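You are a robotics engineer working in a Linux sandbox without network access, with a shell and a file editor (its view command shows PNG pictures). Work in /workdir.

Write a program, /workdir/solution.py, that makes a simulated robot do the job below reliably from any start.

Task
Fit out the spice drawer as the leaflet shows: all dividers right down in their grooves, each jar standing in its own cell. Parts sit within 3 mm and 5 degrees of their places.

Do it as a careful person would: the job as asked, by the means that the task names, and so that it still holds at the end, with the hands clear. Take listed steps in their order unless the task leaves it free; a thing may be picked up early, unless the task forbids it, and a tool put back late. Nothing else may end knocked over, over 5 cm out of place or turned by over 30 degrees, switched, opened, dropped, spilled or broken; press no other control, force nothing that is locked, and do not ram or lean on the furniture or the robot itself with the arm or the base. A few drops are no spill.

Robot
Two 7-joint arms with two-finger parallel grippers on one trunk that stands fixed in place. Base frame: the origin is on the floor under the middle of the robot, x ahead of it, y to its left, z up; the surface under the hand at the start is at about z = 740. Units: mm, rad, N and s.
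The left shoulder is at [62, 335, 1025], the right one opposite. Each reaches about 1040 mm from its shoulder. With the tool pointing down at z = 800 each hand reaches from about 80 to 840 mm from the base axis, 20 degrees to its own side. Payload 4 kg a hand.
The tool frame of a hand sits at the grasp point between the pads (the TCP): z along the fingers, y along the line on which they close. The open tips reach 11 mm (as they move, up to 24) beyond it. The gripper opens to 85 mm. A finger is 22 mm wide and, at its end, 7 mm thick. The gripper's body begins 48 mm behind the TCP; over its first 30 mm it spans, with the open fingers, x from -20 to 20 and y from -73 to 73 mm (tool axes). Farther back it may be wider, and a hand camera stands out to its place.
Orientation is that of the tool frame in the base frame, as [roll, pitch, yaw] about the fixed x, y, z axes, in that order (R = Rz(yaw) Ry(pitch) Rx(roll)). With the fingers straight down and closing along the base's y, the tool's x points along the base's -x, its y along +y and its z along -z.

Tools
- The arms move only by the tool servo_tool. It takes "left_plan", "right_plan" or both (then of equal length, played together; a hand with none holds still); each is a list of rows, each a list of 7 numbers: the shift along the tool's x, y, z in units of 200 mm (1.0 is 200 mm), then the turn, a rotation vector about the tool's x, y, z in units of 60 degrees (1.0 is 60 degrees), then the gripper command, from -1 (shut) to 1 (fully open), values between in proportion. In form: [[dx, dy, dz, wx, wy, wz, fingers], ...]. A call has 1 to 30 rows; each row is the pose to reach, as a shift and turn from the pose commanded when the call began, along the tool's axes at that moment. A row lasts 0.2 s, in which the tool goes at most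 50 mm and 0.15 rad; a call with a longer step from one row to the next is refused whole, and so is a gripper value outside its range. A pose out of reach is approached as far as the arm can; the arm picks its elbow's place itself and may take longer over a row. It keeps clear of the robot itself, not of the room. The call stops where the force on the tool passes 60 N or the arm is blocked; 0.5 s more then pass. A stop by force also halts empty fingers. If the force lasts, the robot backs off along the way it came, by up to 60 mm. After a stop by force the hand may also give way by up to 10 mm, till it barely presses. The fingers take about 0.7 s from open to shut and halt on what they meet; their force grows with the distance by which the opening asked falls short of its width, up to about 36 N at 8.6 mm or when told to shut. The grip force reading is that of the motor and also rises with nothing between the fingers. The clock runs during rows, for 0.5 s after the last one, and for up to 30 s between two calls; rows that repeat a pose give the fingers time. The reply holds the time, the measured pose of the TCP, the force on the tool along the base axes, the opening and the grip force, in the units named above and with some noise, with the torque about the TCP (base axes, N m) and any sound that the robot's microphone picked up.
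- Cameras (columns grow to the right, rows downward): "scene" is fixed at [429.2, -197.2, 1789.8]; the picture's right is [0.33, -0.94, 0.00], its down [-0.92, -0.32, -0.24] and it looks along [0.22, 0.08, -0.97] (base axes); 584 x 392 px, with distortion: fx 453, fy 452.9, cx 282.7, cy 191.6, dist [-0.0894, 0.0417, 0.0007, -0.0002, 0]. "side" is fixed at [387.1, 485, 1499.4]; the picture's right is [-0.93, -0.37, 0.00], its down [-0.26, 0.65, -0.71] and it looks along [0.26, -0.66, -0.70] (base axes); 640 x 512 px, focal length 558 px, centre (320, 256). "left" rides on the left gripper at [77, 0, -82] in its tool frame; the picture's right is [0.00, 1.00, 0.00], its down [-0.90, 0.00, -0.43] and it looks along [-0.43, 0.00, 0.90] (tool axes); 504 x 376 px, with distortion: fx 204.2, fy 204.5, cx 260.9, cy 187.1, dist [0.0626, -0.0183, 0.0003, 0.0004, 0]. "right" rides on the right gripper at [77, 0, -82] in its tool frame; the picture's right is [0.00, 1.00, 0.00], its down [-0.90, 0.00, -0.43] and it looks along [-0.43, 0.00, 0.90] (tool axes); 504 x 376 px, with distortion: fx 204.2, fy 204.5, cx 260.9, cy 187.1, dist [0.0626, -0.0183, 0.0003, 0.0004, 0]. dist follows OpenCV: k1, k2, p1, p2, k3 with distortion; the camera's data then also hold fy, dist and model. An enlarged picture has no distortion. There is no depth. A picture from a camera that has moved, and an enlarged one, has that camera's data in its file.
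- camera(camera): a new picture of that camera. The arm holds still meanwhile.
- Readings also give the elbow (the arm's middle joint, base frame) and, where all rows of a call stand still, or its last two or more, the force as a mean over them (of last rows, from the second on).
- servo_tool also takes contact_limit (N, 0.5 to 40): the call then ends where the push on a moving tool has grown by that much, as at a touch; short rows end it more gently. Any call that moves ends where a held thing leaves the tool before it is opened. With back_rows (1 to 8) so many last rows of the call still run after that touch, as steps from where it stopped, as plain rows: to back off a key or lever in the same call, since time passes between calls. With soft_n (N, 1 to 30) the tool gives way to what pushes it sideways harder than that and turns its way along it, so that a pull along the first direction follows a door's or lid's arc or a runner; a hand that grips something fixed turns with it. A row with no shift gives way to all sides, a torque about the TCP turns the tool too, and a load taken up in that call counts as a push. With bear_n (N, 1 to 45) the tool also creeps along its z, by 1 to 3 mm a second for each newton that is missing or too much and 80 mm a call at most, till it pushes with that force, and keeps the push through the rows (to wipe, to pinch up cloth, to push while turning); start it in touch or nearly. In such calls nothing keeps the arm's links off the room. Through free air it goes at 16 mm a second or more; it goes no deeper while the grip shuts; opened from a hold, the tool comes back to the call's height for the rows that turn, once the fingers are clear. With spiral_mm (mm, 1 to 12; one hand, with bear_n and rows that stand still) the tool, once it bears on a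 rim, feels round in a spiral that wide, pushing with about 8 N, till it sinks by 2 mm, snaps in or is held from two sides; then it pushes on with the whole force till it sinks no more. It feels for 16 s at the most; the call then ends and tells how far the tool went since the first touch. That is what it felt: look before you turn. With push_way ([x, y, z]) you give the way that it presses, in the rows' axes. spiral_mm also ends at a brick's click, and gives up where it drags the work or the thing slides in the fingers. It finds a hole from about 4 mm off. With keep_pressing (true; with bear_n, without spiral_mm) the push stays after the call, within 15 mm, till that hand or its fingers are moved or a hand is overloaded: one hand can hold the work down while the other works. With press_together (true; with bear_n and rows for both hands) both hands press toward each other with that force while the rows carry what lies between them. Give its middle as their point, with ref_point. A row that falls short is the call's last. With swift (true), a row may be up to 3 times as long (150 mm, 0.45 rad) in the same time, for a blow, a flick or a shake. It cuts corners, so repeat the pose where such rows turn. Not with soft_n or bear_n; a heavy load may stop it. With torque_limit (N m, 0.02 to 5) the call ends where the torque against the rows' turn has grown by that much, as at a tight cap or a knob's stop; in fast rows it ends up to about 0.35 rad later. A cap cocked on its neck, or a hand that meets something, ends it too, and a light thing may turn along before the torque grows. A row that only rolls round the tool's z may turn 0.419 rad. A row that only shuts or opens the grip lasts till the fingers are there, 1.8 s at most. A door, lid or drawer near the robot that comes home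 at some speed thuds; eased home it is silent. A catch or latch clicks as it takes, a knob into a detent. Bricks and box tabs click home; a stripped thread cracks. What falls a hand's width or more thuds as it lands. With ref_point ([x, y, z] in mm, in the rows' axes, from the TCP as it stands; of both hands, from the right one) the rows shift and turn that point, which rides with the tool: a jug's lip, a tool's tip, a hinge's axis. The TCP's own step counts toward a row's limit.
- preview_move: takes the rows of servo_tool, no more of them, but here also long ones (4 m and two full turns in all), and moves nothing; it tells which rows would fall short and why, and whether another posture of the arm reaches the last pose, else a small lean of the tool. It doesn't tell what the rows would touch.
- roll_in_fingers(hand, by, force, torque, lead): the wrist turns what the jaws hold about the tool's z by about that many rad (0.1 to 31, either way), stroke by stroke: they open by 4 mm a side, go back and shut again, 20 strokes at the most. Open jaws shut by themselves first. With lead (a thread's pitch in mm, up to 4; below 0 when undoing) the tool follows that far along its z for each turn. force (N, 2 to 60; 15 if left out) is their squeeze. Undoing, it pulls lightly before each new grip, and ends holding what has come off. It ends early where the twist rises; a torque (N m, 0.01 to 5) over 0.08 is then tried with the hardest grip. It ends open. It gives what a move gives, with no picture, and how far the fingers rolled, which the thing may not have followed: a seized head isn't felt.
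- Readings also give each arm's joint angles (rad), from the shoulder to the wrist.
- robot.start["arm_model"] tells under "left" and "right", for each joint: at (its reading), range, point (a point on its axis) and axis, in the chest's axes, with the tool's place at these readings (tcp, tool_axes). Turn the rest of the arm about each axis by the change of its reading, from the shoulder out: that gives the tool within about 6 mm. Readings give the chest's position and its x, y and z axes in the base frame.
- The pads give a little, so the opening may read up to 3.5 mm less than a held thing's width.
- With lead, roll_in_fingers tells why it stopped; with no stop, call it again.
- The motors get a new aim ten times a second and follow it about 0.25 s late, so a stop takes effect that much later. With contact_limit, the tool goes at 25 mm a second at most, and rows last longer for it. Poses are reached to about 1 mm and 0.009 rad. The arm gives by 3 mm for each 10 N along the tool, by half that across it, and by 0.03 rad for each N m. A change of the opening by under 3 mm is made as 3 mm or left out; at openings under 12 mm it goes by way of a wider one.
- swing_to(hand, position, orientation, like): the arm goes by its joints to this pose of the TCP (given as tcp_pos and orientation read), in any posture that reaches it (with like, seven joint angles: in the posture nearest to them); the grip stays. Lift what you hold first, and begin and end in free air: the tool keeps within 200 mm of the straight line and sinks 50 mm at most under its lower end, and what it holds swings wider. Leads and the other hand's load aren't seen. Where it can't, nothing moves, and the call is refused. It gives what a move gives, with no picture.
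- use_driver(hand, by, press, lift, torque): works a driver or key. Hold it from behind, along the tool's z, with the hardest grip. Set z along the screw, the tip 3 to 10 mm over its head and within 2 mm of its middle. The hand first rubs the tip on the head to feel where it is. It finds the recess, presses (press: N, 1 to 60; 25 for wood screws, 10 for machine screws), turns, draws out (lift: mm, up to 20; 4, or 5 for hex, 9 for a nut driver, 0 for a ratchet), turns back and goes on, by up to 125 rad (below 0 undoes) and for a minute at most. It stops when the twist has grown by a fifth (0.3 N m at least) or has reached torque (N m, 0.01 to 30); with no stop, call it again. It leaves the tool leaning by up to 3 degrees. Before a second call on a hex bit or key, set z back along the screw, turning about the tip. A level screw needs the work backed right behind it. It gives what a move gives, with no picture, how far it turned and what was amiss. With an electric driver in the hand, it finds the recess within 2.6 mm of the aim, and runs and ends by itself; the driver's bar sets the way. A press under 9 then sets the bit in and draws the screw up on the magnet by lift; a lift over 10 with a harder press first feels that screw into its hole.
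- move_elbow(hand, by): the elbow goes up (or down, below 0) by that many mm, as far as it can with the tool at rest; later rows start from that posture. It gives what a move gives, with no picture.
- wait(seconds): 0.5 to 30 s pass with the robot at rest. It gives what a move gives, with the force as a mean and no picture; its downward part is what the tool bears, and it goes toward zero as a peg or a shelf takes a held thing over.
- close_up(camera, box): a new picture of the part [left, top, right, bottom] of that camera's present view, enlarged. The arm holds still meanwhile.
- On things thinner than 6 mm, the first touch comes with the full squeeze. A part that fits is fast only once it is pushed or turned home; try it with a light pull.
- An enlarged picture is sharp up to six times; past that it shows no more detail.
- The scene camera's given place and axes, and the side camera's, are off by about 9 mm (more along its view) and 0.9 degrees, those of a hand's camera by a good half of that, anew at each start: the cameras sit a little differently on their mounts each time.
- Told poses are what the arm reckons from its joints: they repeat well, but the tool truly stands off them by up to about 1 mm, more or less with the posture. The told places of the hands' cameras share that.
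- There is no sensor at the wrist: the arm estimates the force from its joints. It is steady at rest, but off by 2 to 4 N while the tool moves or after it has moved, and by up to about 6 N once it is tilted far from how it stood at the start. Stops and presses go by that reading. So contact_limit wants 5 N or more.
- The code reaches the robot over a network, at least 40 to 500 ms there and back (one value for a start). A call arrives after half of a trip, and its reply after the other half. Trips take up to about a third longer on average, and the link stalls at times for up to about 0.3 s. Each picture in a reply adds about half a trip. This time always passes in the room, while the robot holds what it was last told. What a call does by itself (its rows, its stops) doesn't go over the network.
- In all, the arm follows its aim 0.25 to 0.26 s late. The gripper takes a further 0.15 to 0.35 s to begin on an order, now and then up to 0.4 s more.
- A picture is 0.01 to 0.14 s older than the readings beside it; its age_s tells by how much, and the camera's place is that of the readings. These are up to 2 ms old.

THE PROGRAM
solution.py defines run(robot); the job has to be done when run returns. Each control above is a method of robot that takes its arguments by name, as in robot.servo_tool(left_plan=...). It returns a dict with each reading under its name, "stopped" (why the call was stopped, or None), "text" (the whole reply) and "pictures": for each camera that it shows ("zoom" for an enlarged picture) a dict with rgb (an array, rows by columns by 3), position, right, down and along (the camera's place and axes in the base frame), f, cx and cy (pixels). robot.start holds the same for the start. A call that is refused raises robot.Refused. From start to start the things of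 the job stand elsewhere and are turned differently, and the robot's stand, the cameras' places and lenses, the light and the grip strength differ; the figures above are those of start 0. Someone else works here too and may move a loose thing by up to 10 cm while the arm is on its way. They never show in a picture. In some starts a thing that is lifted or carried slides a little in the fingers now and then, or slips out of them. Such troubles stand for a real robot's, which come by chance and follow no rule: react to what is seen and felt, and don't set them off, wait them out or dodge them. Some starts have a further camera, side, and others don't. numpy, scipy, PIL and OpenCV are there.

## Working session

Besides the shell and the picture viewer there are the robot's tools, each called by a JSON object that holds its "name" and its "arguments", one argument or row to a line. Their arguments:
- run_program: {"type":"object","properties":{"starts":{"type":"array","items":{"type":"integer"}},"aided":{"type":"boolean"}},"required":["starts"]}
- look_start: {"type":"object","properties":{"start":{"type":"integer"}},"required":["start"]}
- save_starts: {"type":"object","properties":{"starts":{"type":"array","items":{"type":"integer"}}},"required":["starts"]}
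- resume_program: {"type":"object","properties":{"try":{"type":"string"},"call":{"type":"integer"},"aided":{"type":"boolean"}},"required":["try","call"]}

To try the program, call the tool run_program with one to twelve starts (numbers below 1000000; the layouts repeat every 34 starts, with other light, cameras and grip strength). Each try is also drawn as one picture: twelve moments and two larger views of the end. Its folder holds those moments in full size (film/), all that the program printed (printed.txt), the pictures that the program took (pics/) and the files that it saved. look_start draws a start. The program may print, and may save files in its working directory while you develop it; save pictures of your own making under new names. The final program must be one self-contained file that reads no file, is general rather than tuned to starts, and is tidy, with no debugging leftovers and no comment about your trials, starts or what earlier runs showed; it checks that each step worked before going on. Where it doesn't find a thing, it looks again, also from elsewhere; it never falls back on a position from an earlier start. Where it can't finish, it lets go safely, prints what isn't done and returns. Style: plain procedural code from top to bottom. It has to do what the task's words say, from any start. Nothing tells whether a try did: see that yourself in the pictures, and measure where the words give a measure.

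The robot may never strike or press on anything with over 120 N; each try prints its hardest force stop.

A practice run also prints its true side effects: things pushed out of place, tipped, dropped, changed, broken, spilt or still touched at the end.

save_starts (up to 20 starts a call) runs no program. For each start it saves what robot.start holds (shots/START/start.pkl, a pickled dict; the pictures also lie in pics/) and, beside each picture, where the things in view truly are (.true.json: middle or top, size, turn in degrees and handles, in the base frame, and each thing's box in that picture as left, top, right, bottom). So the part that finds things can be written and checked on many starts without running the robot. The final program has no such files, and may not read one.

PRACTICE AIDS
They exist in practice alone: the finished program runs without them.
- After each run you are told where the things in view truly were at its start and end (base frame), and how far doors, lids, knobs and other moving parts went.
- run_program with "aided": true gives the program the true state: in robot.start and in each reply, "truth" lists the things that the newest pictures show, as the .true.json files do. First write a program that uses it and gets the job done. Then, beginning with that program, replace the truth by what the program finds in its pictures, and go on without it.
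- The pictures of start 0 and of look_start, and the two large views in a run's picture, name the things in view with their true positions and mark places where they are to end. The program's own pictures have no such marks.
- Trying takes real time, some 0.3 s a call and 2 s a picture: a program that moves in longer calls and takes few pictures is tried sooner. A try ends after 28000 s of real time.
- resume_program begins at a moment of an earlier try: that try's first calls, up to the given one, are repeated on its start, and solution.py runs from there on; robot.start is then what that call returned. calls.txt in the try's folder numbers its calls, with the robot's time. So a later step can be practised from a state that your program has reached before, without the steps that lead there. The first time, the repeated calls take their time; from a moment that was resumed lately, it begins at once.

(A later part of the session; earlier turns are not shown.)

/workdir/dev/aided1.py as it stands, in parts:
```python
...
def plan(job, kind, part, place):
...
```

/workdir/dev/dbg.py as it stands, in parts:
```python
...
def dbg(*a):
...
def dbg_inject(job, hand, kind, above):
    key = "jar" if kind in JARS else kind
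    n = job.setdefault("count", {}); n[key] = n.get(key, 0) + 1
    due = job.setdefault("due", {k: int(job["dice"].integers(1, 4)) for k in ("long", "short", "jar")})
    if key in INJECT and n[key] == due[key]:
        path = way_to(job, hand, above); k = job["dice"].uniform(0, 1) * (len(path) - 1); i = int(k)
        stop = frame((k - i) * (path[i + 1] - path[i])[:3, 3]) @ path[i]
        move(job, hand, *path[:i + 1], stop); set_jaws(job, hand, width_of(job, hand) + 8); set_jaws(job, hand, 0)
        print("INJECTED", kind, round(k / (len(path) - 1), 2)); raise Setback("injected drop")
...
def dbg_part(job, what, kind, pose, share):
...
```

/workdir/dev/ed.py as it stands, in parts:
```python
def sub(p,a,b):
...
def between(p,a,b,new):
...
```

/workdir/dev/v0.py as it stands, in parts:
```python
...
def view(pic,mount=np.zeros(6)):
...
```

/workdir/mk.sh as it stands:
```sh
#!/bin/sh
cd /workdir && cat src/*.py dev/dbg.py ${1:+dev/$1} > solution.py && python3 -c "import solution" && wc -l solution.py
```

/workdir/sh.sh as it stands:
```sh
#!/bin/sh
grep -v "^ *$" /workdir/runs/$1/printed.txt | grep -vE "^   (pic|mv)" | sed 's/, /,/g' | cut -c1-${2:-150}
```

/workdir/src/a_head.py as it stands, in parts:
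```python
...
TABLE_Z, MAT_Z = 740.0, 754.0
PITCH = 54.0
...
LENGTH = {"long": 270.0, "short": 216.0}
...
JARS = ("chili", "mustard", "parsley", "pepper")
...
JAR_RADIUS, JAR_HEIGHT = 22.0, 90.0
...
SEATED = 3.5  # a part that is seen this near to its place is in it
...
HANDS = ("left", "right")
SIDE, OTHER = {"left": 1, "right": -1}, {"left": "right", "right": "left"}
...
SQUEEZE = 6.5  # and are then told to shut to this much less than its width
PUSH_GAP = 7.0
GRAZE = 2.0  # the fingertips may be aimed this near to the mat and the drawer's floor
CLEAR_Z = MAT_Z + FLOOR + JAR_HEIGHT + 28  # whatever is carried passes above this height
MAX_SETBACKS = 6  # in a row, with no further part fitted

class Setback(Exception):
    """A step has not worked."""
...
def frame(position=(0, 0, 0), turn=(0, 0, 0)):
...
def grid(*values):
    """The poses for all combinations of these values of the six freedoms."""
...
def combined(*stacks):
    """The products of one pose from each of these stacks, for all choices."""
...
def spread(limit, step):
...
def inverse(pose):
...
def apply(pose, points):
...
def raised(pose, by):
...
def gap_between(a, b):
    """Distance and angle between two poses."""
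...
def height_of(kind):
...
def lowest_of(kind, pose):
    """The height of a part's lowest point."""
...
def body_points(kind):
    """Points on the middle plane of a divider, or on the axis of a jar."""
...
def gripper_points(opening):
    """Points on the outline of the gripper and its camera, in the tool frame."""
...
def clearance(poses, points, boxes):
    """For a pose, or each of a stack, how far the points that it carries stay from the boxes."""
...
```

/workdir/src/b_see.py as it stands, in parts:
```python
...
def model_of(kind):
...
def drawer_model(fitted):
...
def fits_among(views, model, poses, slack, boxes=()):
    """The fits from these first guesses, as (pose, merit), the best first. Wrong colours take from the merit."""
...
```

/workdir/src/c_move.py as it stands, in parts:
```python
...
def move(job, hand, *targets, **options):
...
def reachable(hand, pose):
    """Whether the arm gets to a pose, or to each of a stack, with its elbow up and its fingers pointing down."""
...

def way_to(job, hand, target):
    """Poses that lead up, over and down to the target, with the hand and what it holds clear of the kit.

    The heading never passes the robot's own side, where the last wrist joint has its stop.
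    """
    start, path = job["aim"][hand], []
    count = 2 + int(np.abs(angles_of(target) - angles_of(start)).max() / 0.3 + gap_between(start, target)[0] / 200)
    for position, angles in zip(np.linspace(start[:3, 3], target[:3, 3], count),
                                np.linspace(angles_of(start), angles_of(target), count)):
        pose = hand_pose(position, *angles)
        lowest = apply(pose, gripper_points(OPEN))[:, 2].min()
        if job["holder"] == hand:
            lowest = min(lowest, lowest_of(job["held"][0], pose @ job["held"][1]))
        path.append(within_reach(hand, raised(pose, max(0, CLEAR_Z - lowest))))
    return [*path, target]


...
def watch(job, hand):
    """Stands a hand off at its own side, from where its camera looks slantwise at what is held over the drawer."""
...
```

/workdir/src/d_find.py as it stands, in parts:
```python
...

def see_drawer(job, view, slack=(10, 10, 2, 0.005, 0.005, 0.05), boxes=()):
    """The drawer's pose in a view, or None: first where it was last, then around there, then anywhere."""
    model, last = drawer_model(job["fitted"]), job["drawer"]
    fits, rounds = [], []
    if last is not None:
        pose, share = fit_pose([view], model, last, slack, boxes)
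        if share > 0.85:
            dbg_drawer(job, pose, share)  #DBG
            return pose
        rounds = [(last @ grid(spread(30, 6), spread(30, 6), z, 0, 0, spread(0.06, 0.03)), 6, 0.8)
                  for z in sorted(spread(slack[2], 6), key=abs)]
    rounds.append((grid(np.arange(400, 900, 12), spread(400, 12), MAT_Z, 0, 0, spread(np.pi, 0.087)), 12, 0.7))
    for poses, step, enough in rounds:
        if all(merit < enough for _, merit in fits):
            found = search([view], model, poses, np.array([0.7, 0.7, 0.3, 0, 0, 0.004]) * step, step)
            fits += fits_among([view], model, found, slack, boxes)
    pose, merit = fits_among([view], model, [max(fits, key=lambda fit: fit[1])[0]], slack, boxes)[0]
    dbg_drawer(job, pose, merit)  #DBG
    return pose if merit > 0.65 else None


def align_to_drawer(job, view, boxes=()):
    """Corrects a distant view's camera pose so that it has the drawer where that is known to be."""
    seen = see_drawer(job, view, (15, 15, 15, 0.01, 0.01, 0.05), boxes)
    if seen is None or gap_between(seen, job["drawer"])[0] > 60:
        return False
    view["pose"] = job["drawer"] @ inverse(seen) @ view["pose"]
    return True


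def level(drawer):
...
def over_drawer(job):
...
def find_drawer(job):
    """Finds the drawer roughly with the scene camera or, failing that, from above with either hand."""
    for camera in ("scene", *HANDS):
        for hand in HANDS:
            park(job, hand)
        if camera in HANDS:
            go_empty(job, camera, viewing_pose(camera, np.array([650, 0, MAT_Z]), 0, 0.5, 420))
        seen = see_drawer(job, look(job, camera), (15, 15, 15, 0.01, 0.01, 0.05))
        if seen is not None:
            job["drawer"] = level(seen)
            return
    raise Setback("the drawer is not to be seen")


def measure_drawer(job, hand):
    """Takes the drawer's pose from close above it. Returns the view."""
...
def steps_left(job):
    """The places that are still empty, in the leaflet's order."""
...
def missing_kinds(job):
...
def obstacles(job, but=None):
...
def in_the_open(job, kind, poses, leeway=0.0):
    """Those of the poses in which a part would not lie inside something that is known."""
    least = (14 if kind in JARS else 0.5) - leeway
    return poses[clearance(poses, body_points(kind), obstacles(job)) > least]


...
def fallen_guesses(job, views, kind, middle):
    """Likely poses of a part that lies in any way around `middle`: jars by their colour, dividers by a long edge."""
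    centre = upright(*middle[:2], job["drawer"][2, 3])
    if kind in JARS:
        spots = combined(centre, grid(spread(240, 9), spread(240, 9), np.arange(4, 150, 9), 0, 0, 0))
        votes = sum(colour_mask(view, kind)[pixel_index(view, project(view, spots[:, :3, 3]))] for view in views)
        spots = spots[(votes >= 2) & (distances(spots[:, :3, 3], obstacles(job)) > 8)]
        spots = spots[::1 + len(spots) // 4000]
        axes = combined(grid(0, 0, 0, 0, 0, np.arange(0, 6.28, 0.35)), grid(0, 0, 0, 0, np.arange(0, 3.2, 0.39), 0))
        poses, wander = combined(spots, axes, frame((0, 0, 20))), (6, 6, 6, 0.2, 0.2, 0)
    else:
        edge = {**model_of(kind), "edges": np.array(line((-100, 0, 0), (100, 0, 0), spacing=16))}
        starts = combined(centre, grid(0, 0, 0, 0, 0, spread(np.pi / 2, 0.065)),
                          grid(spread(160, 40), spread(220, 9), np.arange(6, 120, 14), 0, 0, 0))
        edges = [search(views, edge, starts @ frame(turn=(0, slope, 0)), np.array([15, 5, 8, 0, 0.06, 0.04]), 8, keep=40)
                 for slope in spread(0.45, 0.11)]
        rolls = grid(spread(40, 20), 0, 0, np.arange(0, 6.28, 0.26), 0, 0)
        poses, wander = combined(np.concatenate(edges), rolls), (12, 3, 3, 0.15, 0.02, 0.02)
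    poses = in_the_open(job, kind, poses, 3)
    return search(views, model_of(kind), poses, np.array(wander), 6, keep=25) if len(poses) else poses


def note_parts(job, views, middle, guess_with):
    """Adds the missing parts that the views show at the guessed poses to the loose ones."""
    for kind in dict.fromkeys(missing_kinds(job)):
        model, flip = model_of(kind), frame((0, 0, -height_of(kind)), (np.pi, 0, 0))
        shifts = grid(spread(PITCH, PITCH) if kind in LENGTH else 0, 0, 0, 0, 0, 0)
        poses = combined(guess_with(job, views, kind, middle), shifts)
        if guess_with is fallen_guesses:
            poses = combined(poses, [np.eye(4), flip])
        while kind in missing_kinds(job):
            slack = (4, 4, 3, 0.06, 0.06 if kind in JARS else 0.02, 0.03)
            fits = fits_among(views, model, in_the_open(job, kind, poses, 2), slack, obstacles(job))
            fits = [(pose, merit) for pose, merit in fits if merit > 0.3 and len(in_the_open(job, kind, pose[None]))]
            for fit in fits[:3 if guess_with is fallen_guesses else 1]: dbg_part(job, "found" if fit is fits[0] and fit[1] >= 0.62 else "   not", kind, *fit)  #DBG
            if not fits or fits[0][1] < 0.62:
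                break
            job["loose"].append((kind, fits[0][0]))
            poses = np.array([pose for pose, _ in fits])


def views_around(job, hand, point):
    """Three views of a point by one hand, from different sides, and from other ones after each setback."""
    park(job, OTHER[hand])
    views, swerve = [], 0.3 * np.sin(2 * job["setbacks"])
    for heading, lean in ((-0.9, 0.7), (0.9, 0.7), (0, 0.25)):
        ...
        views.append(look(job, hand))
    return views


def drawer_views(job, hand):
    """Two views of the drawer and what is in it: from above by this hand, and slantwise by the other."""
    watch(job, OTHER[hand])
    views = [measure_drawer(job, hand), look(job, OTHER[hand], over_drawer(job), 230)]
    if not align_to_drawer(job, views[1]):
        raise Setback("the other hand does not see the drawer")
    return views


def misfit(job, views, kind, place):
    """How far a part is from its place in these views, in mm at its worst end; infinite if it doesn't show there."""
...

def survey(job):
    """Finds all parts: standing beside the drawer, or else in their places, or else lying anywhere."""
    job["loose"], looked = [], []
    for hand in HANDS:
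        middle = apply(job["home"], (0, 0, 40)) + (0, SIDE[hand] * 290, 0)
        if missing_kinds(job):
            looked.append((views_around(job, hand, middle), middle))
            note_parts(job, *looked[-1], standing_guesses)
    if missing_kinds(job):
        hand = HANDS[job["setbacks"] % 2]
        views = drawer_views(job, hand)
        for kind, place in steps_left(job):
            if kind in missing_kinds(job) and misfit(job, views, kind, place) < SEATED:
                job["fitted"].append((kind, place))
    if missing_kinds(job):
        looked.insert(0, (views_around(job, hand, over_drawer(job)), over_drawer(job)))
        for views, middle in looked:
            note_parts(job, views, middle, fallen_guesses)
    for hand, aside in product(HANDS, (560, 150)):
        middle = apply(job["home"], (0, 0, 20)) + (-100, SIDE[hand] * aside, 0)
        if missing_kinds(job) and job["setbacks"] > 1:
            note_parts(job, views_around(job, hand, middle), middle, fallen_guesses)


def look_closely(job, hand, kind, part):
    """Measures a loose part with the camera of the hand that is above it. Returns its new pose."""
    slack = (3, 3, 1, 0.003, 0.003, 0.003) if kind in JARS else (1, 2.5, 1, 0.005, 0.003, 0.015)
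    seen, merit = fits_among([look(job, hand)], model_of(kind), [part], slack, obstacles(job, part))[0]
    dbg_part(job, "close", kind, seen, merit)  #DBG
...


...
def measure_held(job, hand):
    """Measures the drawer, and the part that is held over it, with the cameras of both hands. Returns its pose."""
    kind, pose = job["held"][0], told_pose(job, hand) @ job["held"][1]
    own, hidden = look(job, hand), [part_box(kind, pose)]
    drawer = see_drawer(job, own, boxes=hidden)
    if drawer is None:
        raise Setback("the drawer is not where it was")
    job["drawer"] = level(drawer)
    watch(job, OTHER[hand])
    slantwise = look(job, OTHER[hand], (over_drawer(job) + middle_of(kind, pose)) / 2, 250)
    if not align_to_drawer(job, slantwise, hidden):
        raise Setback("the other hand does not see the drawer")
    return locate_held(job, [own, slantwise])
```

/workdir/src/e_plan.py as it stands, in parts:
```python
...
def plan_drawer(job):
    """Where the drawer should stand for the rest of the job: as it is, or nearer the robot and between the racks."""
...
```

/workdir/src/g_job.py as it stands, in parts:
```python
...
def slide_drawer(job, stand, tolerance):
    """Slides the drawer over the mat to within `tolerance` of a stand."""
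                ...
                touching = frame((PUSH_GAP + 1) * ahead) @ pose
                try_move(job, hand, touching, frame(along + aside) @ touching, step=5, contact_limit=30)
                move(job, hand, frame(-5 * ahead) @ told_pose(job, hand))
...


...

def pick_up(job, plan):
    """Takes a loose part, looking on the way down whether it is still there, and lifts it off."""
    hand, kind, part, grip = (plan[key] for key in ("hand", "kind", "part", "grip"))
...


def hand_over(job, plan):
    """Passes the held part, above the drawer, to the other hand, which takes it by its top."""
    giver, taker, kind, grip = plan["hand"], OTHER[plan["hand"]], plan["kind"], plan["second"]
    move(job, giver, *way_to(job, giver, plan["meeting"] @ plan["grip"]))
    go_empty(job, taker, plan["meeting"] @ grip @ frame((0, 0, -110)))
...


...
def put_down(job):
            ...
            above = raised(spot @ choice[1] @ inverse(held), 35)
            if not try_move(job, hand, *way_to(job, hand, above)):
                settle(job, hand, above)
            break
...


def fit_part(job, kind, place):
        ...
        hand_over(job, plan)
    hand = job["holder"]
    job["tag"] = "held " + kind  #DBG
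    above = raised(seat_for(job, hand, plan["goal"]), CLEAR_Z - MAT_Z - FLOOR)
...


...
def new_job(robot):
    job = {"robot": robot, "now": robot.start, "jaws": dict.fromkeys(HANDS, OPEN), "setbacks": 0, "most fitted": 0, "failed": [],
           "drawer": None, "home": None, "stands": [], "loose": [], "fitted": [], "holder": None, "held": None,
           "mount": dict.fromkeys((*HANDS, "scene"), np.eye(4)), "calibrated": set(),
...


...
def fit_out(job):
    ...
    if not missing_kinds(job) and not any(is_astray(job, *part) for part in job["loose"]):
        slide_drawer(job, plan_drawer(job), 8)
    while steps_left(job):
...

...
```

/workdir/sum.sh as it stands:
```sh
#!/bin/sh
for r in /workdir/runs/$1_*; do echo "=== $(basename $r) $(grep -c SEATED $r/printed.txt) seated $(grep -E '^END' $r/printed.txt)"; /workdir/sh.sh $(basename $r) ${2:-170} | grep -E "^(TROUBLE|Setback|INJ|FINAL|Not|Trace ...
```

View /workdir/tmp/a.png

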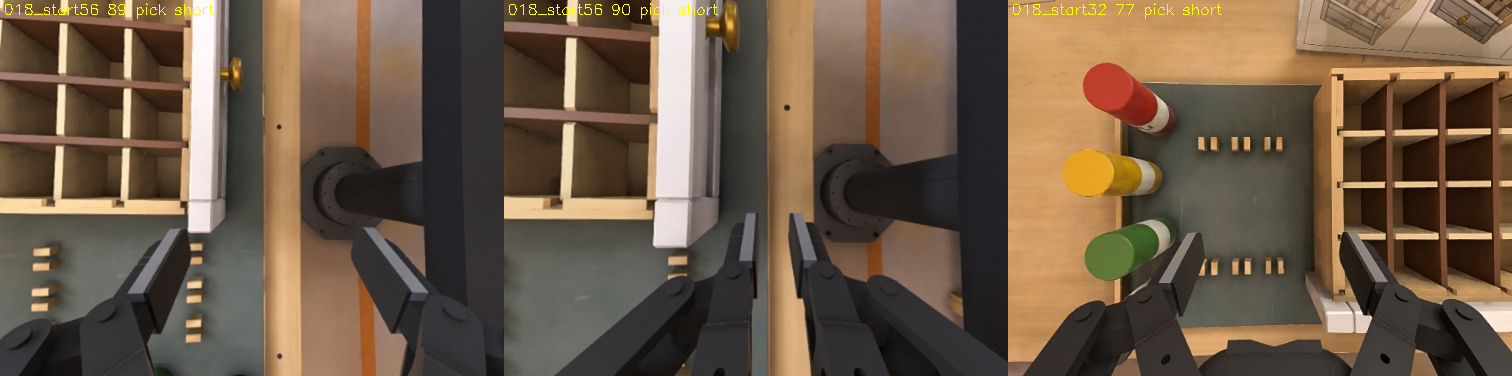

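{"name": "run_program", "arguments": {
  "starts": [0,5,21,25],
  "aided": true
}}

```text
start 0: the program ran to its end; ended at 112 s after 54 calls; force stops 0; side effects: none; picture: runs/019_start0/film.png
truly, at the start (base frame, mm): spice drawer middle [608.0, -152.0, 800.0], turned -2.0 degrees; long divider middle [638.0, 37.0, 782.0], turned 3.0 degrees; long divider middle [636.0, 80.0, 782.0], turned 3.0 degrees; long divider middle [634.0, 123.0, 782.0], turned 3.0 degrees; short divider middle [658.0, -363.0, 782.0], turned 3.0 degrees; short divider middle [660.0, -406.0, 782.0], turned 3.0 degrees; short divider middle [662.0, -449.0, 782.0], turned 3.0 degrees; short divider middle [664.0, -492.0, 782.0], turned 3.0 degrees; chili jar middle [745.0, 194.0, 799.0], turned -107.0 degrees; mustard jar middle [669.0, 190.0, 799.0], turned -95.0 degrees; parsley jar middle [593.0, 187.0, 799.0], turned -83.0 degrees; pepper jar middle [505.0, 165.0, 799.0], turned 113.0 degrees; spice drawer kit board middle [648.0, -163.0, 754.0], turned -87.0 degrees
truly, at the end (base frame, mm): spice drawer middle [608.0, -152.0, 800.0], turned -2.0 degrees; long divider middle [638.0, 37.0, 782.0], turned 3.0 degrees; long divider middle [636.0, 80.0, 782.0], turned 3.0 degrees; long divider middle [634.0, 119.0, 782.0], turned 3.0 degrees; short divider middle [658.0, -363.0, 782.0], turned 3.0 degrees; short divider middle [660.0, -406.0, 782.0], turned 3.0 degrees; short divider middle [662.0, -449.0, 782.0], turned 3.0 degrees; short divider middle [664.0, -492.0, 782.0], turned 3.0 degrees; chili jar middle [752.0, 154.0, 803.0], turned -102.0 degrees; mustard jar middle [674.0, 197.0, 799.0], turned -98.0 degrees; parsley jar middle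 [648.0, 159.0, 776.0], turned -105.0 degrees; pepper jar middle [563.0, 151.0, 790.0], turned 78.0 degrees

start 5: the program ran to its end; ended at 115 s after 54 calls; force stops 0; side effects: none; picture: runs/019_start5/film.png
truly, at the start (base frame, mm): spice drawer middle [538.0, -30.0, 800.0], turned -93.0 degrees; long divider middle [582.0, 171.0, 782.0], turned 3.0 degrees; long divider middle [580.0, 214.0, 782.0], turned 3.0 degrees; long divider middle [577.0, 257.0, 782.0], turned 3.0 degrees; short divider middle [605.0, -229.0, 782.0], turned 3.0 degrees; short divider middle [608.0, -272.0, 782.0], turned 3.0 degrees; short divider middle [610.0, -314.0, 782.0], turned 3.0 degrees; short divider middle [613.0, -357.0, 782.0], turned 3.0 degrees; chili jar middle [687.0, 329.0, 799.0], turned -107.0 degrees; mustard jar middle [611.0, 325.0, 799.0], turned -95.0 degrees; parsley jar middle [535.0, 320.0, 799.0], turned -83.0 degrees; pepper jar middle [464.0, 296.0, 799.0], turned 138.0 degrees; spice drawer kit board middle [594.0, -29.0, 754.0], turned -87.0 degrees
truly, at the end (base frame, mm): spice drawer middle [538.0, -30.0, 800.0], turned -93.0 degrees; long divider middle [582.0, 171.0, 782.0], turned 3.0 degrees; long divider middle [580.0, 214.0, 782.0], turned 3.0 degrees; long divider middle [577.0, 253.0, 782.0], turned 3.0 degrees; short divider middle [605.0, -229.0, 782.0], turned 3.0 degrees; short divider middle [608.0, -272.0, 782.0], turned 3.0 degrees; short divider middle [610.0, -314.0, 782.0], turned 3.0 degrees; short divider middle [613.0, -357.0, 782.0], turned 3.0 degrees; chili jar middle [690.0, 306.0, 799.0], turned -86.0 degrees; mustard jar middle [615.0, 334.0, 799.0], turned -97.0 degrees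; parsley jar middle [596.0, 293.0, 776.0], turned -104.0 degrees; pepper jar middle [465.0, 274.0, 803.0], turned 145.0 degrees

start 21: the program ran to its end; ended at 125 s after 53 calls; force stops 0; side effects: none; picture: runs/019_start21/film.png
truly, at the start (base frame, mm): spice drawer middle [611.0, -17.0, 800.0], turned 85.0 degrees; long divider middle [629.0, 183.0, 782.0], turned 1.0 degrees; long divider middle [628.0, 226.0, 782.0], turned 1.0 degrees; long divider middle [627.0, 269.0, 782.0], turned 1.0 degrees; short divider middle [636.0, -217.0, 782.0], turned 1.0 degrees; short divider middle [637.0, -260.0, 782.0], turned 1.0 degrees; short divider middle [637.0, -303.0, 782.0], turned 1.0 degrees; short divider middle [638.0, -346.0, 782.0], turned 1.0 degrees; chili jar middle [734.0, 315.0, 799.0], turned 8.0 degrees; mustard jar middle [663.0, 352.0, 799.0], turned 14.0 degrees; parsley jar middle [588.0, 334.0, 799.0], turned -85.0 degrees; pepper jar middle [512.0, 333.0, 799.0], turned -73.0 degrees; spice drawer kit board middle [632.0, -17.0, 754.0], turned -89.0 degrees
truly, at the end (base frame, mm): spice drawer middle [611.0, -17.0, 800.0], turned 85.0 degrees; long divider middle [629.0, 183.0, 782.0], turned 1.0 degrees; long divider middle [628.0, 226.0, 782.0], turned 1.0 degrees; long divider middle [627.0, 265.0, 782.0], turned 1.0 degrees; short divider middle [636.0, -217.0, 782.0], turned 1.0 degrees; short divider middle [637.0, -260.0, 782.0], turned 1.0 degrees; short divider middle [637.0, -303.0, 782.0], turned 1.0 degrees; short divider middle [638.0, -346.0, 782.0], turned 1.0 degrees; chili jar middle [943.0, 568.0, 762.0], turned -111.0 degrees; mustard jar middle [605.0, 299.0, 776.0], turned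 -84.0 degrees; parsley jar middle [588.0, 347.0, 799.0], turned -78.0 degrees; pepper jar middle [523.0, 399.0, 782.0], turned 37.0 degrees

start 25: the program ran to its end; ended at 108 s after 55 calls; force stops 0; side effects: spice pepper on the floor; picture: runs/019_start25/film.png
truly, at the start (base frame, mm): spice drawer middle [543.0, -99.0, 800.0], turned 172.0 degrees; long divider middle [576.0, 104.0, 782.0], turned 1.0 degrees; long divider middle [576.0, 147.0, 782.0], turned 1.0 degrees; long divider middle [576.0, 190.0, 782.0], turned 1.0 degrees; short divider middle [580.0, -296.0, 782.0], turned 1.0 degrees; short divider middle [580.0, -339.0, 782.0], turned 1.0 degrees; short divider middle [581.0, -382.0, 782.0], turned 1.0 degrees; short divider middle [581.0, -425.0, 782.0], turned 1.0 degrees; chili jar middle [689.0, 257.0, 799.0], turned -109.0 degrees; mustard jar middle [613.0, 257.0, 799.0], turned -97.0 degrees; parsley jar middle [537.0, 256.0, 799.0], turned -85.0 degrees; pepper jar middle [461.0, 255.0, 799.0], turned -73.0 degrees; spice drawer kit board middle [578.0, -96.0, 754.0], turned -89.0 degrees
truly, at the end (base frame, mm): spice drawer middle [543.0, -99.0, 800.0], turned 172.0 degrees; long divider middle [576.0, 104.0, 782.0], turned 1.0 degrees; long divider middle [576.0, 147.0, 782.0], turned 1.0 degrees; long divider middle [576.0, 187.0, 782.0], turned 1.0 degrees; short divider middle [580.0, -296.0, 782.0], turned 1.0 degrees; short divider middle [580.0, -339.0, 782.0], turned 1.0 degrees; short divider middle [581.0, -382.0, 782.0], turned 1.0 degrees; short divider middle [581.0, -425.0, 782.0], turned 1.0 degrees; chili jar middle [743.0, 192.0, 775.0], turned -156.0 degrees; mustard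 jar middle [613.0, 258.0, 799.0], turned -102.0 degrees; parsley jar middle [493.0, 224.0, 776.0], turned -76.0 degrees; pepper jar middle [396.0, 294.0, 22.0], turned -67.0 degrees
```

```bash
cd /workdir && grep -hE "DROP|slipped" runs/019_*/printed.txt | sort -k2 -n
```

```text
DROP 25 (array([-1.,  5.,  0.]), 0)
DROP 25 (array([0., 0., 0.]), 0)
DROP 25 (array([0., 1., 0.]), 0)
DROP 25 (array([0., 9., 0.]), 0)
DROP 60 (array([ 11.,  66., -17.]), 123)
DROP 60 (array([ 54., -30., -23.]), 90)
DROP 60 (array([ 61., -27., -23.]), 90)
DROP 60 (array([-44., -32., -23.]), 90)
DROP 90 (array([  1., -22.,   4.]), 29)
DROP 90 (array([ -63.,   34., -777.]), 90)
DROP 90 (array([ 58., -14.,  -9.]), 68)
DROP 90 (array([209., 253., -37.]), 90)
DROP 130 (array([  3., -23.,   0.]), 0)
DROP 130 (array([  7., -40.,   4.]), 33)
DROP 130 (array([ 54., -65., -23.]), 94)
DROP 130 (array([-58., -56., -23.]), 90)
```

```bash
cd /workdir && python3 - <<'EOF'
import sys; sys.path.insert(0,'dev')
from ed import *
# own camera optional
sub('src/d_find.py','''    drawer = see_drawer(job, own, boxes=hidden)
    if drawer is None:
        raise Setback("the drawer is not where it was")
    job["drawer"] = level(drawer)
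    watch(job, OTHER[hand])''','''    drawer = see_drawer(job, own, boxes=hidden, anywhere=False)
    if drawer is not None:
        job["drawer"] = level(drawer)
    watch(job, OTHER[hand])''')
sub('src/d_find.py','''    """Measures the drawer, and the part that is held over it, with the cameras of both hands. Returns its pose."""''',
'''    """Measures the part that is held over the drawer with the cameras of both hands. Returns its pose.

    The drawer's pose is renewed too, if the holding hand sees enough of it past the part.
    """''')
sub('src/d_find.py','''    if not align_to_drawer(job, slantwise, hidden):
        raise Setback("the other hand does not see the drawer")
''','''    align_to_drawer(job, slantwise, hidden)
''')
sub('src/d_find.py','''    if not align_to_drawer(job, views[1]):
        raise Setback("the other hand does not see the drawer")
''','''    align_to_drawer(job, views[1])
''')
sub('src/d_find.py','''    if seen is None or gap_between(seen, job["drawer"])[0] > 60:
        return False
    view["pose"] = job["drawer"] @ inverse(seen) @ view["pose"]
    return True
''','''    if seen is None or gap_between(seen, job["drawer"])[0] > 15:
        raise Setback("the other hand does not see the drawer where it should be")
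    view["pose"] = job["drawer"] @ inverse(seen) @ view["pose"]
''')
sub('src/d_find.py','''0.05), boxes=()):
    """The drawer's pose in a view, or None: first where it was last, then around there, then anywhere."""
    model, last = drawer_model(job["fitted"]), job["drawer"]
    fits, rounds = [], []''','''0.05), boxes=(), anywhere=True):
    """The drawer's pose in a view, or None: first where it was last, then around there, then anywhere."""
    model, last = drawer_model(job["fitted"]), job["drawer"]
    fits, rounds = [], []''')
sub('src/d_find.py','''    rounds.append((grid(np.arange(400, 900, 12)''','''    if anywhere:
        rounds.append((grid(np.arange(400, 900, 12)''')
sub('src/d_find.py','''    job["drawer"] = level(seen)
    return view
''','''    job["drawer"], job["measured by"] = level(seen), hand
    return view
''')
sub('src/g_job.py','''    pick_up(job, plan)
    if "meeting"''','''    hand = OTHER[plan["hand"]] if "meeting" in plan else plan["hand"]
    if job["measured by"] != hand:
        watch(job, OTHER[hand])
        measure_drawer(job, hand)
    pick_up(job, plan)
    if "meeting"''')
sub('src/g_job.py','''    hand = job["holder"]
    job["tag"] = "held''','''    job["tag"] = "held''')
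sub('src/g_job.py','''"drawer": None, "home": None,''','''"drawer": None, "measured by": None, "home": None,''')
# unsure finds
between('src/d_find.py','def note_parts','def views_around','''def note_parts(job, views, middle, guess_with):
    """Adds the missing parts that the views clearly show to the loose ones. Returns the less sure finds."""
    unsure = []
    for kind in dict.fromkeys(missing_kinds(job)):
        model, flip = model_of(kind), frame((0, 0, -height_of(kind)), (np.pi, 0, 0))
        shifts = grid(spread(PITCH, PITCH) if kind in LENGTH else 0, 0, 0, 0, 0, 0)
        poses = combined(guess_with(job, views, kind, middle), shifts)
        if guess_with is fallen_guesses:
            poses = combined(poses, [np.eye(4), flip])
        while kind in missing_kinds(job):
            slack = (4, 4, 3, 0.06, 0.06 if kind in JARS else 0.02, 0.03)
            fits = fits_among(views, model, in_the_open(job, kind, poses, 3), slack, obstacles(job))
            fits = [(pose, merit) for pose, merit in fits if merit > 0.3 and len(in_the_open(job, kind, pose[None]))]
            for fit in fits[:3 if guess_with is fallen_guesses else 1]: dbg_part(job, "found" if fit is fits[0] and fit[1] >= 0.72 else "   not", kind, *fit)  #DBG
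            if not fits or fits[0][1] < 0.72:
                unsure += [(merit, kind, pose) for pose, merit in fits if merit > 0.58]
                break
            job["loose"].append((kind, fits[0][0]))
            poses = np.array([pose for pose, _ in fits])
    return unsure


''')
sub('src/d_find.py','least = (14 if kind in JARS else 0.5) - leeway','least = (14 if kind in JARS else 1.2) - leeway')
sub('src/d_find.py','poses = in_the_open(job, kind, poses, 3)\n    return','poses = in_the_open(job, kind, poses, 3.7)\n    return')
between('src/d_find.py','def survey','def look_closely','''def survey(job):
    """Finds all parts: standing beside the drawer, or else in their places, or else lying anywhere."""
    job["loose"], looked, unsure = [], [], []
    for hand in HANDS:
        middle = apply(job["home"], (0, 0, 40)) + (0, SIDE[hand] * 290, 0)
        if missing_kinds(job):
            looked.append((views_around(job, hand, middle), middle))
            unsure += note_parts(job, *looked[-1], standing_guesses)
    if missing_kinds(job):
        hand = HANDS[job["setbacks"] % 2]
        views = drawer_views(job, hand)
        for kind, place in steps_left(job):
            if kind in missing_kinds(job) and misfit(job, views, kind, place) < SEATED:
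                job["fitted"].append((kind, place))
    if missing_kinds(job):
        looked.insert(0, (views_around(job, hand, over_drawer(job)), over_drawer(job)))
        for views, middle in looked:
            unsure += note_parts(job, views, middle, fallen_guesses)
    for hand, aside in product(HANDS, (560, 150)):
        middle = apply(job["home"], (0, 0, 20)) + (-100, SIDE[hand] * aside, 0)
        if missing_kinds(job) and job["setbacks"] > 1:
            unsure += note_parts(job, views_around(job, hand, middle), middle, fallen_guesses)
    for _, kind, pose in sorted(unsure, key=lambda find: -find[0]):
        if kind in missing_kinds(job) and len(in_the_open(job, kind, pose[None])):
            job["loose"].append((kind, pose))


''')
# slide
sub('src/g_job.py','frame(along + aside) @ touching, step=5','frame(along + aside + PUSH_GIVE * ahead) @ touching, step=5')
sub('src/a_head.py','PUSH_GAP = 7.0','PUSH_GAP, PUSH_GIVE = 7.0, 5.0  # the fingers come down this far from a wall, and yield so much as they push it')
sub('src/g_job.py','slide_drawer(job, plan_drawer(job), 8)','slide_drawer(job, plan_drawer(job), 10)')
# low carry
sub('src/c_move.py','''def way_to(job, hand, target):
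    """Poses that lead up, over and down to the target, with the hand and what it holds clear of the kit.

    The heading never passes the robot's own side, where the last wrist joint has its stop.
    """
    start, path = job["aim"][hand], []
''','''def way_to(job, hand, target, by_way_of=()):
    """Poses that lead up, over and down to the target, with the hand and what it holds clear of the kit.

    The heading never passes the robot's own side, where the last wrist joint has its stop.
    """
    start, path = [job["aim"][hand], *by_way_of][-1], list(by_way_of)
''')
sub('src/g_job.py','''def hand_over(job, plan):''','''def low_road(job, hand):
    """Poses that take a held jar low over the mat up to the drawer: one that falls from high up rolls away."""
    kind, held = job["held"]
    height = lowest_of(kind, job["aim"][hand] @ held) - MAT_Z
    if kind not in JARS or height > JAR_LIFT:
        return []
    start = raised(job["aim"][hand], JAR_LIFT - height)
    way = (job["drawer"] - start)[:3, 3] * (1, 1, 0)
    poses = np.array([frame(share * way) @ start for share in np.linspace(0, 1, 50)])
    room = np.minimum(clearance(poses, gripper_points(2 * JAR_RADIUS), obstacles(job)),
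                      clearance(poses @ held, body_points(kind), obstacles(job)) - JAR_RADIUS)
    free = (room > min(room[0] - 1, 18)) & reachable(hand, poses) & reachable(hand, raised(poses, 90))
    return [start, poses[max(free.argmin() - 1, 0)]]


def hand_over(job, plan):''')
sub('src/g_job.py','''    move(job, hand, *way_to(job, hand, above))
    put_in''','''    move(job, hand, *way_to(job, hand, above, low_road(job, hand)))
    put_in''')
sub('src/g_job.py','''way_to(job, giver, plan["meeting"] @ plan["grip"])''','''way_to(job, giver, plan["meeting"] @ plan["grip"], low_road(job, giver))''')
sub('src/a_head.py','''MAX_SETBACKS''','''JAR_LIFT = 40.0  # but a jar first goes over the mat at this height, clear of the racks' holders
MAX_SETBACKS''')
sub('dev/dbg.py','path = way_to(job, hand, above); k','path = way_to(job, hand, above, low_road(job, hand)); k')
EOF
cat > dev/inj.py <<'EOF'
INJECT = {"long", "short", "jar"}
SALT = 1
EOF
./mk.sh plain.py; grep -n "CLEAR_Z =" -A3 src/a_head.py
```

```text
1686 solution.py
49:CLEAR_Z = MAT_Z + FLOOR + JAR_HEIGHT + 28  # whatever is carried passes above this height
50-JAR_LIFT = 40.0  # but a jar first goes over the mat at this height, clear of the racks' holders
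51-MAX_SETBACKS = 6  # in a row, with no further part fitted
52-
```

{"name": "run_program", "arguments": {
  "starts": [15,33,56,40,41,42,43,44],
  "aided": true
}}

```text
start 15: the program ran to its end; ended at 830 s after 372 calls; force stops 0; side effects: none; picture: runs/020_start15/film.png
truly, at the start (base frame, mm): spice drawer middle [700.0, -106.0, 800.0], turned -89.0 degrees; long divider middle [692.0, 93.0, 782.0], turned 1.0 degrees; long divider middle [692.0, 136.0, 782.0], turned 1.0 degrees; long divider middle [691.0, 179.0, 782.0], turned 1.0 degrees; short divider middle [697.0, -307.0, 782.0], turned 1.0 degrees; short divider middle [698.0, -350.0, 782.0], turned 1.0 degrees; short divider middle [698.0, -393.0, 782.0], turned 1.0 degrees; short divider middle [699.0, -436.0, 782.0], turned 1.0 degrees; chili jar middle [800.0, 233.0, 799.0], turned 3.0 degrees; mustard jar middle [728.0, 246.0, 799.0], turned -97.0 degrees; parsley jar middle [652.0, 245.0, 799.0], turned -85.0 degrees; pepper jar middle [559.0, 252.0, 799.0], turned -140.0 degrees; spice drawer kit board middle [695.0, -107.0, 754.0], turned -89.0 degrees
truly, at the end (base frame, mm): spice drawer middle [703.0, -106.0, 800.0], turned -89.0 degrees; long divider middle [777.0, -105.0, 794.0], turned 91.0 degrees; long divider middle [723.0, -106.0, 794.0], turned -89.0 degrees; long divider middle [669.0, -106.0, 794.0], turned -89.0 degrees; short divider middle [723.0, -133.0, 794.0], turned 1.0 degrees; short divider middle [722.0, -25.0, 794.0], turned 1.0 degrees; short divider middle [722.0, -78.0, 794.0], turned 1.0 degrees; short divider middle [724.0, -186.0, 794.0], turned 1.0 degrees; chili jar middle [804.0, 2.0, 811.0], turned 6.0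 degrees; mustard jar middle [803.0, -51.0, 811.0], turned -153.0 degrees; parsley jar middle [804.0, -107.0, 811.0], turned -132.0 degrees; pepper jar middle [804.0, -160.0, 811.0], turned -94.0 degrees

start 33: the program ran to its end; ended at 841 s after 387 calls; force stops 0; side effects: none; picture: runs/020_start33/film.png
truly, at the start (base frame, mm): spice drawer middle [688.0, -66.0, 800.0], turned -173.0 degrees; long divider middle [692.0, 130.0, 782.0], turned 3.0 degrees; long divider middle [690.0, 173.0, 782.0], turned 3.0 degrees; long divider middle [687.0, 216.0, 782.0], turned 3.0 degrees; short divider middle [713.0, -269.0, 782.0], turned 3.0 degrees; short divider middle [715.0, -312.0, 782.0], turned 3.0 degrees; short divider middle [717.0, -355.0, 782.0], turned 3.0 degrees; short divider middle [720.0, -398.0, 782.0], turned 3.0 degrees; chili jar middle [798.0, 288.0, 799.0], turned -107.0 degrees; mustard jar middle [722.0, 284.0, 799.0], turned -95.0 degrees; parsley jar middle [646.0, 280.0, 799.0], turned -83.0 degrees; pepper jar middle [570.0, 276.0, 799.0], turned -71.0 degrees; spice drawer kit board middle [702.0, -69.0, 754.0], turned -87.0 degrees
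truly, at the end (base frame, mm): spice drawer middle [687.0, -67.0, 800.0], turned -176.0 degrees; long divider middle [688.0, -86.0, 794.0], turned 4.0 degrees; long divider middle [691.0, -140.0, 794.0], turned 4.0 degrees; long divider middle [684.0, -32.0, 794.0], turned 4.0 degrees; short divider middle [607.0, -91.0, 794.0], turned 94.0 degrees; short divider middle [768.0, -81.0, 794.0], turned 94.0 degrees; short divider middle [714.0, -85.0, 794.0], turned 94.0 degrees; short divider middle [660.0, -88.0, 794.0], turned 94.0 degrees; chili jar middle [800.0, -162.0, 811.0], turned -147.0 degrees; mustard jar middle [745.0, -164.0, 811.0], turned -123.0 degrees; parsley jar middle [691.0, -168.0, 811.0], turned -112.0 degrees; pepper jar middle [640.0, -169.0, 811.0], turned -103.0 degrees

start 56: the program ran to its end; ended at 684 s after 397 calls; force stops 0; side effects: none; picture: runs/020_start56/film.png
truly, at the start (base frame, mm): spice drawer middle [599.0, -112.0, 800.0], turned -91.0 degrees; long divider middle [600.0, 72.0, 782.0], turned 0.0 degrees; long divider middle [599.0, 115.0, 782.0], turned 0.0 degrees; long divider middle [599.0, 158.0, 782.0], turned 0.0 degrees; short divider middle [602.0, -328.0, 782.0], turned 0.0 degrees; short divider middle [602.0, -371.0, 782.0], turned 0.0 degrees; short divider middle [603.0, -414.0, 782.0], turned 0.0 degrees; short divider middle [603.0, -457.0, 782.0], turned 0.0 degrees; chili jar middle [713.0, 225.0, 799.0], turned -110.0 degrees; mustard jar middle [637.0, 224.0, 799.0], turned -98.0 degrees; parsley jar middle [561.0, 224.0, 799.0], turned -86.0 degrees; pepper jar middle [467.0, 237.0, 799.0], turned 8.0 degrees; spice drawer kit board middle [601.0, -128.0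, 754.0], turned -90.0 degrees
truly, at the end (base frame, mm): spice drawer middle [599.0, -131.0, 800.0], turned -91.0 degrees; long divider middle [565.0, -130.0, 794.0], turned -91.0 degrees; long divider middle [619.0, -131.0, 794.0], turned -91.0 degrees; long divider middle [673.0, -132.0, 794.0], turned -91.0 degrees; short divider middle [620.0, -50.0, 794.0], turned -1.0 degrees; short divider middle [619.0, -104.0, 794.0], turned -1.0 degrees; short divider middle [618.0, -158.0, 794.0], turned -1.0 degrees; short divider middle [617.0, -211.0, 794.0], turned -1.0 degrees; chili jar middle [701.0, -24.0, 811.0], turned -119.0 degrees; mustard jar middle [701.0, -77.0, 811.0], turned -162.0 degrees; parsley jar middle [700.0, -134.0, 811.0], turned -135.0 degrees; pepper jar middle [700.0, -185.0, 811.0], turned -50.0 degrees

start 40: the program ran to its end; ended at 628 s after 374 calls; force stops 0; side effects: none; picture: runs/020_start40/film.png
truly, at the start (base frame, mm): spice drawer middle [695.0, -18.0, 800.0], turned -88.0 degrees; long divider middle [684.0, 182.0, 782.0], turned 2.0 degrees; long divider middle [682.0, 225.0, 782.0], turned 2.0 degrees; long divider middle [681.0, 268.0, 782.0], turned 2.0 degrees; short divider middle [697.0, -218.0, 782.0], turned 2.0 degrees; short divider middle [698.0, -261.0, 782.0], turned 2.0 degrees; short divider middle [700.0, -304.0, 782.0], turned 2.0 degrees; short divider middle [701.0, -347.0, 782.0], turned 2.0 degrees; chili jar middle [793.0, 337.0, 799.0], turned -108.0 degrees; mustard jar middle [713.0, 352.0, 799.0], turned 15.0 degrees; parsley jar middle [641.0, 332.0, 799.0], turned -84.0 degrees; pepper jar middle [565.0, 330.0, 799.0], turned -72.0 degrees; spice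 drawer kit board middle [690.0, -18.0, 754.0], turned -88.0 degrees
truly, at the end (base frame, mm): spice drawer middle [695.0, -18.0, 800.0], turned -89.0 degrees; long divider middle [768.0, -16.0, 794.0], turned -89.0 degrees; long divider middle [715.0, -17.0, 794.0], turned -89.0 degrees; long divider middle [661.0, -18.0, 794.0], turned -89.0 degrees; short divider middle [716.0, -98.0, 794.0], turned 1.0 degrees; short divider middle [715.0, -44.0, 794.0], turned 1.0 degrees; short divider middle [714.0, 9.0, 794.0], turned 1.0 degrees; short divider middle [713.0, 63.0, 794.0], turned 1.0 degrees; chili jar middle [793.0, 92.0, 811.0], turned -108.0 degrees; mustard jar middle [795.0, 37.0, 811.0], turned -50.0 degrees; parsley jar middle [795.0, -17.0, 811.0], turned -120.0 degrees; pepper jar middle [795.0, -70.0, 811.0], turned -119.0 degrees

start 41: the program ran to its end; ended at 681 s after 381 calls; force stops 0; side effects: none; picture: runs/020_start41/film.png
truly, at the start (base frame, mm): spice drawer middle [693.0, -93.0, 800.0], turned -91.0 degrees; long divider middle [691.0, 107.0, 782.0], turned -1.0 degrees; long divider middle [691.0, 150.0, 782.0], turned -1.0 degrees; long divider middle [692.0, 193.0, 782.0], turned -1.0 degrees; short divider middle [685.0, -293.0, 782.0], turned -1.0 degrees; short divider middle [685.0, -336.0, 782.0], turned -1.0 degrees; short divider middle [684.0, -379.0, 782.0], turned -1.0 degrees; short divider middle [684.0, -422.0, 782.0], turned -1.0 degrees; chili jar middle [817.0, 252.0, 799.0], turned -80.0 degrees; mustard jar middle [731.0, 258.0, 799.0], turned -99.0 degrees; parsley jar middle [655.0, 259.0, 799.0], turned -87.0 degrees; pepper jar middle [579.0, 260.0, 799.0],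 turned -75.0 degrees
truly, at the end (base frame, mm): spice drawer middle [697.0, -92.0, 800.0], turned -91.0 degrees; long divider middle [771.0, -94.0, 794.0], turned 89.0 degrees; long divider middle [663.0, -91.0, 794.0], turned -91.0 degrees; long divider middle [717.0, -92.0, 794.0], turned -91.0 degrees; short divider middle [715.0, -173.0, 794.0], turned -1.0 degrees; short divider middle [716.0, -120.0, 794.0], turned -1.0 degrees; short divider middle [718.0, -11.0, 794.0], turned -1.0 degrees; short divider middle [717.0, -65.0, 794.0], turned -1.0 degrees; chili jar middle [800.0, 14.0, 811.0], turned -94.0 degrees; mustard jar middle [796.0, -42.0, 811.0], turned -147.0 degrees; parsley jar middle [799.0, -92.0, 811.0], turned -134.0 degrees; pepper jar middle [795.0, -149.0, 811.0], turned -125.0 degrees

start 42: the program ran to its end; ended at 712 s after 380 calls; force stops 0; side effects: none; picture: runs/020_start42/film.png
truly, at the start (base frame, mm): spice drawer middle [693.0, -50.0, 800.0], turned -89.0 degrees; long divider middle [685.0, 150.0, 782.0], turned 1.0 degrees; long divider middle [685.0, 193.0, 782.0], turned 1.0 degrees; long divider middle [684.0, 236.0, 782.0], turned 1.0 degrees; short divider middle [691.0, -250.0, 782.0], turned 1.0 degrees; short divider middle [692.0, -293.0, 782.0], turned 1.0 degrees; short divider middle [692.0, -336.0, 782.0], turned 1.0 degrees; short divider middle [693.0, -379.0, 782.0], turned 1.0 degrees; chili jar middle [797.0, 304.0, 799.0], turned -109.0 degrees; mustard jar middle [721.0, 302.0, 799.0], turned -97.0 degrees; parsley jar middle [650.0, 289.0, 799.0], turned -95.0 degrees; pepper jar middle [569.0, 300.0, 799.0], turned -73.0 degrees
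truly, at the end (base frame, mm): spice drawer middle [694.0, -49.0, 800.0], turned -90.0 degrees; long divider middle [768.0, -49.0, 794.0], turned -90.0 degrees; long divider middle [714.0, -49.0, 794.0], turned -90.0 degrees; long divider middle [660.0, -50.0, 794.0], turned -90.0 degrees; short divider middle [715.0, -130.0, 794.0], turned 0.0 degrees; short divider middle [714.0, -22.0, 794.0], turned 1.0 degrees; short divider middle [713.0, 32.0, 794.0], turned 0.0 degrees; short divider middle [714.0, -76.0, 794.0], turned 0.0 degrees; chili jar middle [794.0, 61.0, 811.0], turned -106.0 degrees; mustard jar middle [795.0, 4.0, 811.0], turned -146.0 degrees; parsley jar middle [797.0, -46.0, 811.0], turned -145.0 degrees; pepper jar middle [795.0, -100.0, 811.0], turned -129.0 degrees

start 43: the program ran to its end; ended at 692 s after 369 calls; force stops 0; side effects: none; picture: runs/020_start43/film.png
truly, at the start (base frame, mm): spice drawer middle [655.0, -112.0, 800.0], turned -90.0 degrees; long divider middle [650.0, 88.0, 782.0], turned 0.0 degrees; long divider middle [650.0, 131.0, 782.0], turned 0.0 degrees; long divider middle [650.0, 174.0, 782.0], turned 0.0 degrees; short divider middle [649.0, -312.0, 782.0], turned 0.0 degrees; short divider middle [649.0, -355.0, 782.0], turned 0.0 degrees; short divider middle [649.0, -398.0, 782.0], turned 0.0 degrees; short divider middle [649.0, -441.0, 782.0], turned 0.0 degrees; chili jar middle [764.0, 240.0, 799.0], turned -110.0 degrees; mustard jar middle [688.0, 240.0, 799.0], turned -98.0 degrees; parsley jar middle [612.0, 240.0, 799.0], turned -86.0 degrees; pepper jar middle [536.0, 240.0, 799.0], turned -74.0 degrees; spice drawer kit board middle [650.0, -112.0, 754.0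], turned -90.0 degrees
truly, at the end (base frame, mm): spice drawer middle [655.0, -112.0, 800.0], turned -90.0 degrees; long divider middle [728.0, -112.0, 794.0], turned 90.0 degrees; long divider middle [674.0, -112.0, 794.0], turned -90.0 degrees; long divider middle [620.0, -112.0, 794.0], turned -90.0 degrees; short divider middle [675.0, -85.0, 794.0], turned 0.0 degrees; short divider middle [675.0, -31.0, 794.0], turned 0.0 degrees; short divider middle [674.0, -138.0, 794.0], turned 0.0 degrees; short divider middle [674.0, -192.0, 794.0], turned 0.0 degrees; chili jar middle [755.0, -4.0, 811.0], turned -123.0 degrees; mustard jar middle [754.0, -58.0, 811.0], turned -147.0 degrees; parsley jar middle [756.0, -112.0, 811.0], turned -130.0 degrees; pepper jar middle [754.0, -165.0, 811.0], turned -38.0 degrees

start 44: the program ran to its end; ended at 680 s after 392 calls; force stops 0; side effects: none; picture: runs/020_start44/film.png
truly, at the start (base frame, mm): spice drawer middle [629.0, -61.0, 800.0], turned 175.0 degrees; long divider middle [638.0, 162.0, 782.0], turned 3.0 degrees; long divider middle [635.0, 205.0, 782.0], turned 3.0 degrees; long divider middle [632.0, 248.0, 782.0], turned 3.0 degrees; short divider middle [661.0, -237.0, 782.0], turned 3.0 degrees; short divider middle [663.0, -280.0, 782.0], turned 3.0 degrees; short divider middle [666.0, -323.0, 782.0], turned 3.0 degrees; short divider middle [668.0, -366.0, 782.0], turned 3.0 degrees; chili jar middle [731.0, 322.0, 799.0], turned -80.0 degrees; mustard jar middle [667.0, 316.0, 799.0], turned -95.0 degrees; parsley jar middle [591.0, 311.0, 799.0], turned -83.0 degrees; pepper jar middle [507.0, 287.0, 799.0], turned -4.0 degrees; spice drawer kit board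 middle [649.0, -38.0, 754.0], turned -87.0 degrees
truly, at the end (base frame, mm): spice drawer middle [630.0, -61.0, 800.0], turned 175.0 degrees; long divider middle [628.0, -81.0, 794.0], turned -5.0 degrees; long divider middle [623.0, -135.0, 794.0], turned -5.0 degrees; long divider middle [632.0, -27.0, 794.0], turned -5.0 degrees; short divider middle [547.0, -74.0, 794.0], turned 85.0 degrees; short divider middle [655.0, -83.0, 794.0], turned 85.0 degrees; short divider middle [708.0, -88.0, 794.0], turned 85.0 degrees; short divider middle [601.0, -78.0, 794.0], turned 85.0 degrees; chili jar middle [730.0, -169.0, 811.0], turned -120.0 degrees; mustard jar middle [673.0, -167.0, 811.0], turned -122.0 degrees; parsley jar middle [622.0, -161.0, 811.0], turned -117.0 degrees; pepper jar middle [567.0, -157.0, 811.0], turned -38.0 degrees
```

```bash
cd /workdir && ./sum.sh 020
```

```text
=== 020_start15 11 seated END 828.6
FINAL OK 11 l0.4 l0.5 l0.5 s0.7 s0.6 s0.7 s0.7 c2.7 m0.9 p2.9 p2.1
=== 020_start33 11 seated END 840.6
FINAL OK 11 l0.6 l0.3 l0.5 s1.0 s0.5 s0.7 s0.6 c2.6 m2.1 p2.3 p2.0
=== 020_start40 11 seated END 627.9
FINAL OK 11 l0.9 l0.6 l0.5 s0.5 s0.6 s0.5 s0.6 c0.9 m0.9 p1.2 p1.7
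=== 020_start41 11 seated END 680.4
FINAL BAD 11 l0.8 l0.3 l0.3 s0.6 s0.9 s0.5 s0.5 c0.3 m3.7 p2.0 p2.4
=== 020_start42 11 seated END 711.6
FINAL BAD 11 l0.0 l0.0 l1.0 s1.0 s0.0 s1.0 s0.0 c2.2 m1.0 p3.6 p3.0
=== 020_start43 11 seated END 691.8
FINAL OK 11 l0.5 l0.5 l0.5 s0.8 s0.8 s0.6 s0.6 c0.5 m1.3 p0.8 p1.4
=== 020_start44 11 seated END 679.9
Setback: the right hand did not get through its move (stopped in row 5 (right hand): the held thing left the tool; the commanded pose is now the measured one).
TROUBLE 366.8 held short
FINAL OK 11 l0.2 l0.3 l0.6 s0.2 s0.4 s0.5 s0.6 c2.7 m1.7 p1.4 p0.0
=== 020_start56 11 seated END 683.4
FINAL OK 11 l0.1 l0.1 l0.2 s0.4 s0.5 s0.5 s1.0 c0.9 m1.3 p1.7 p1.6
```

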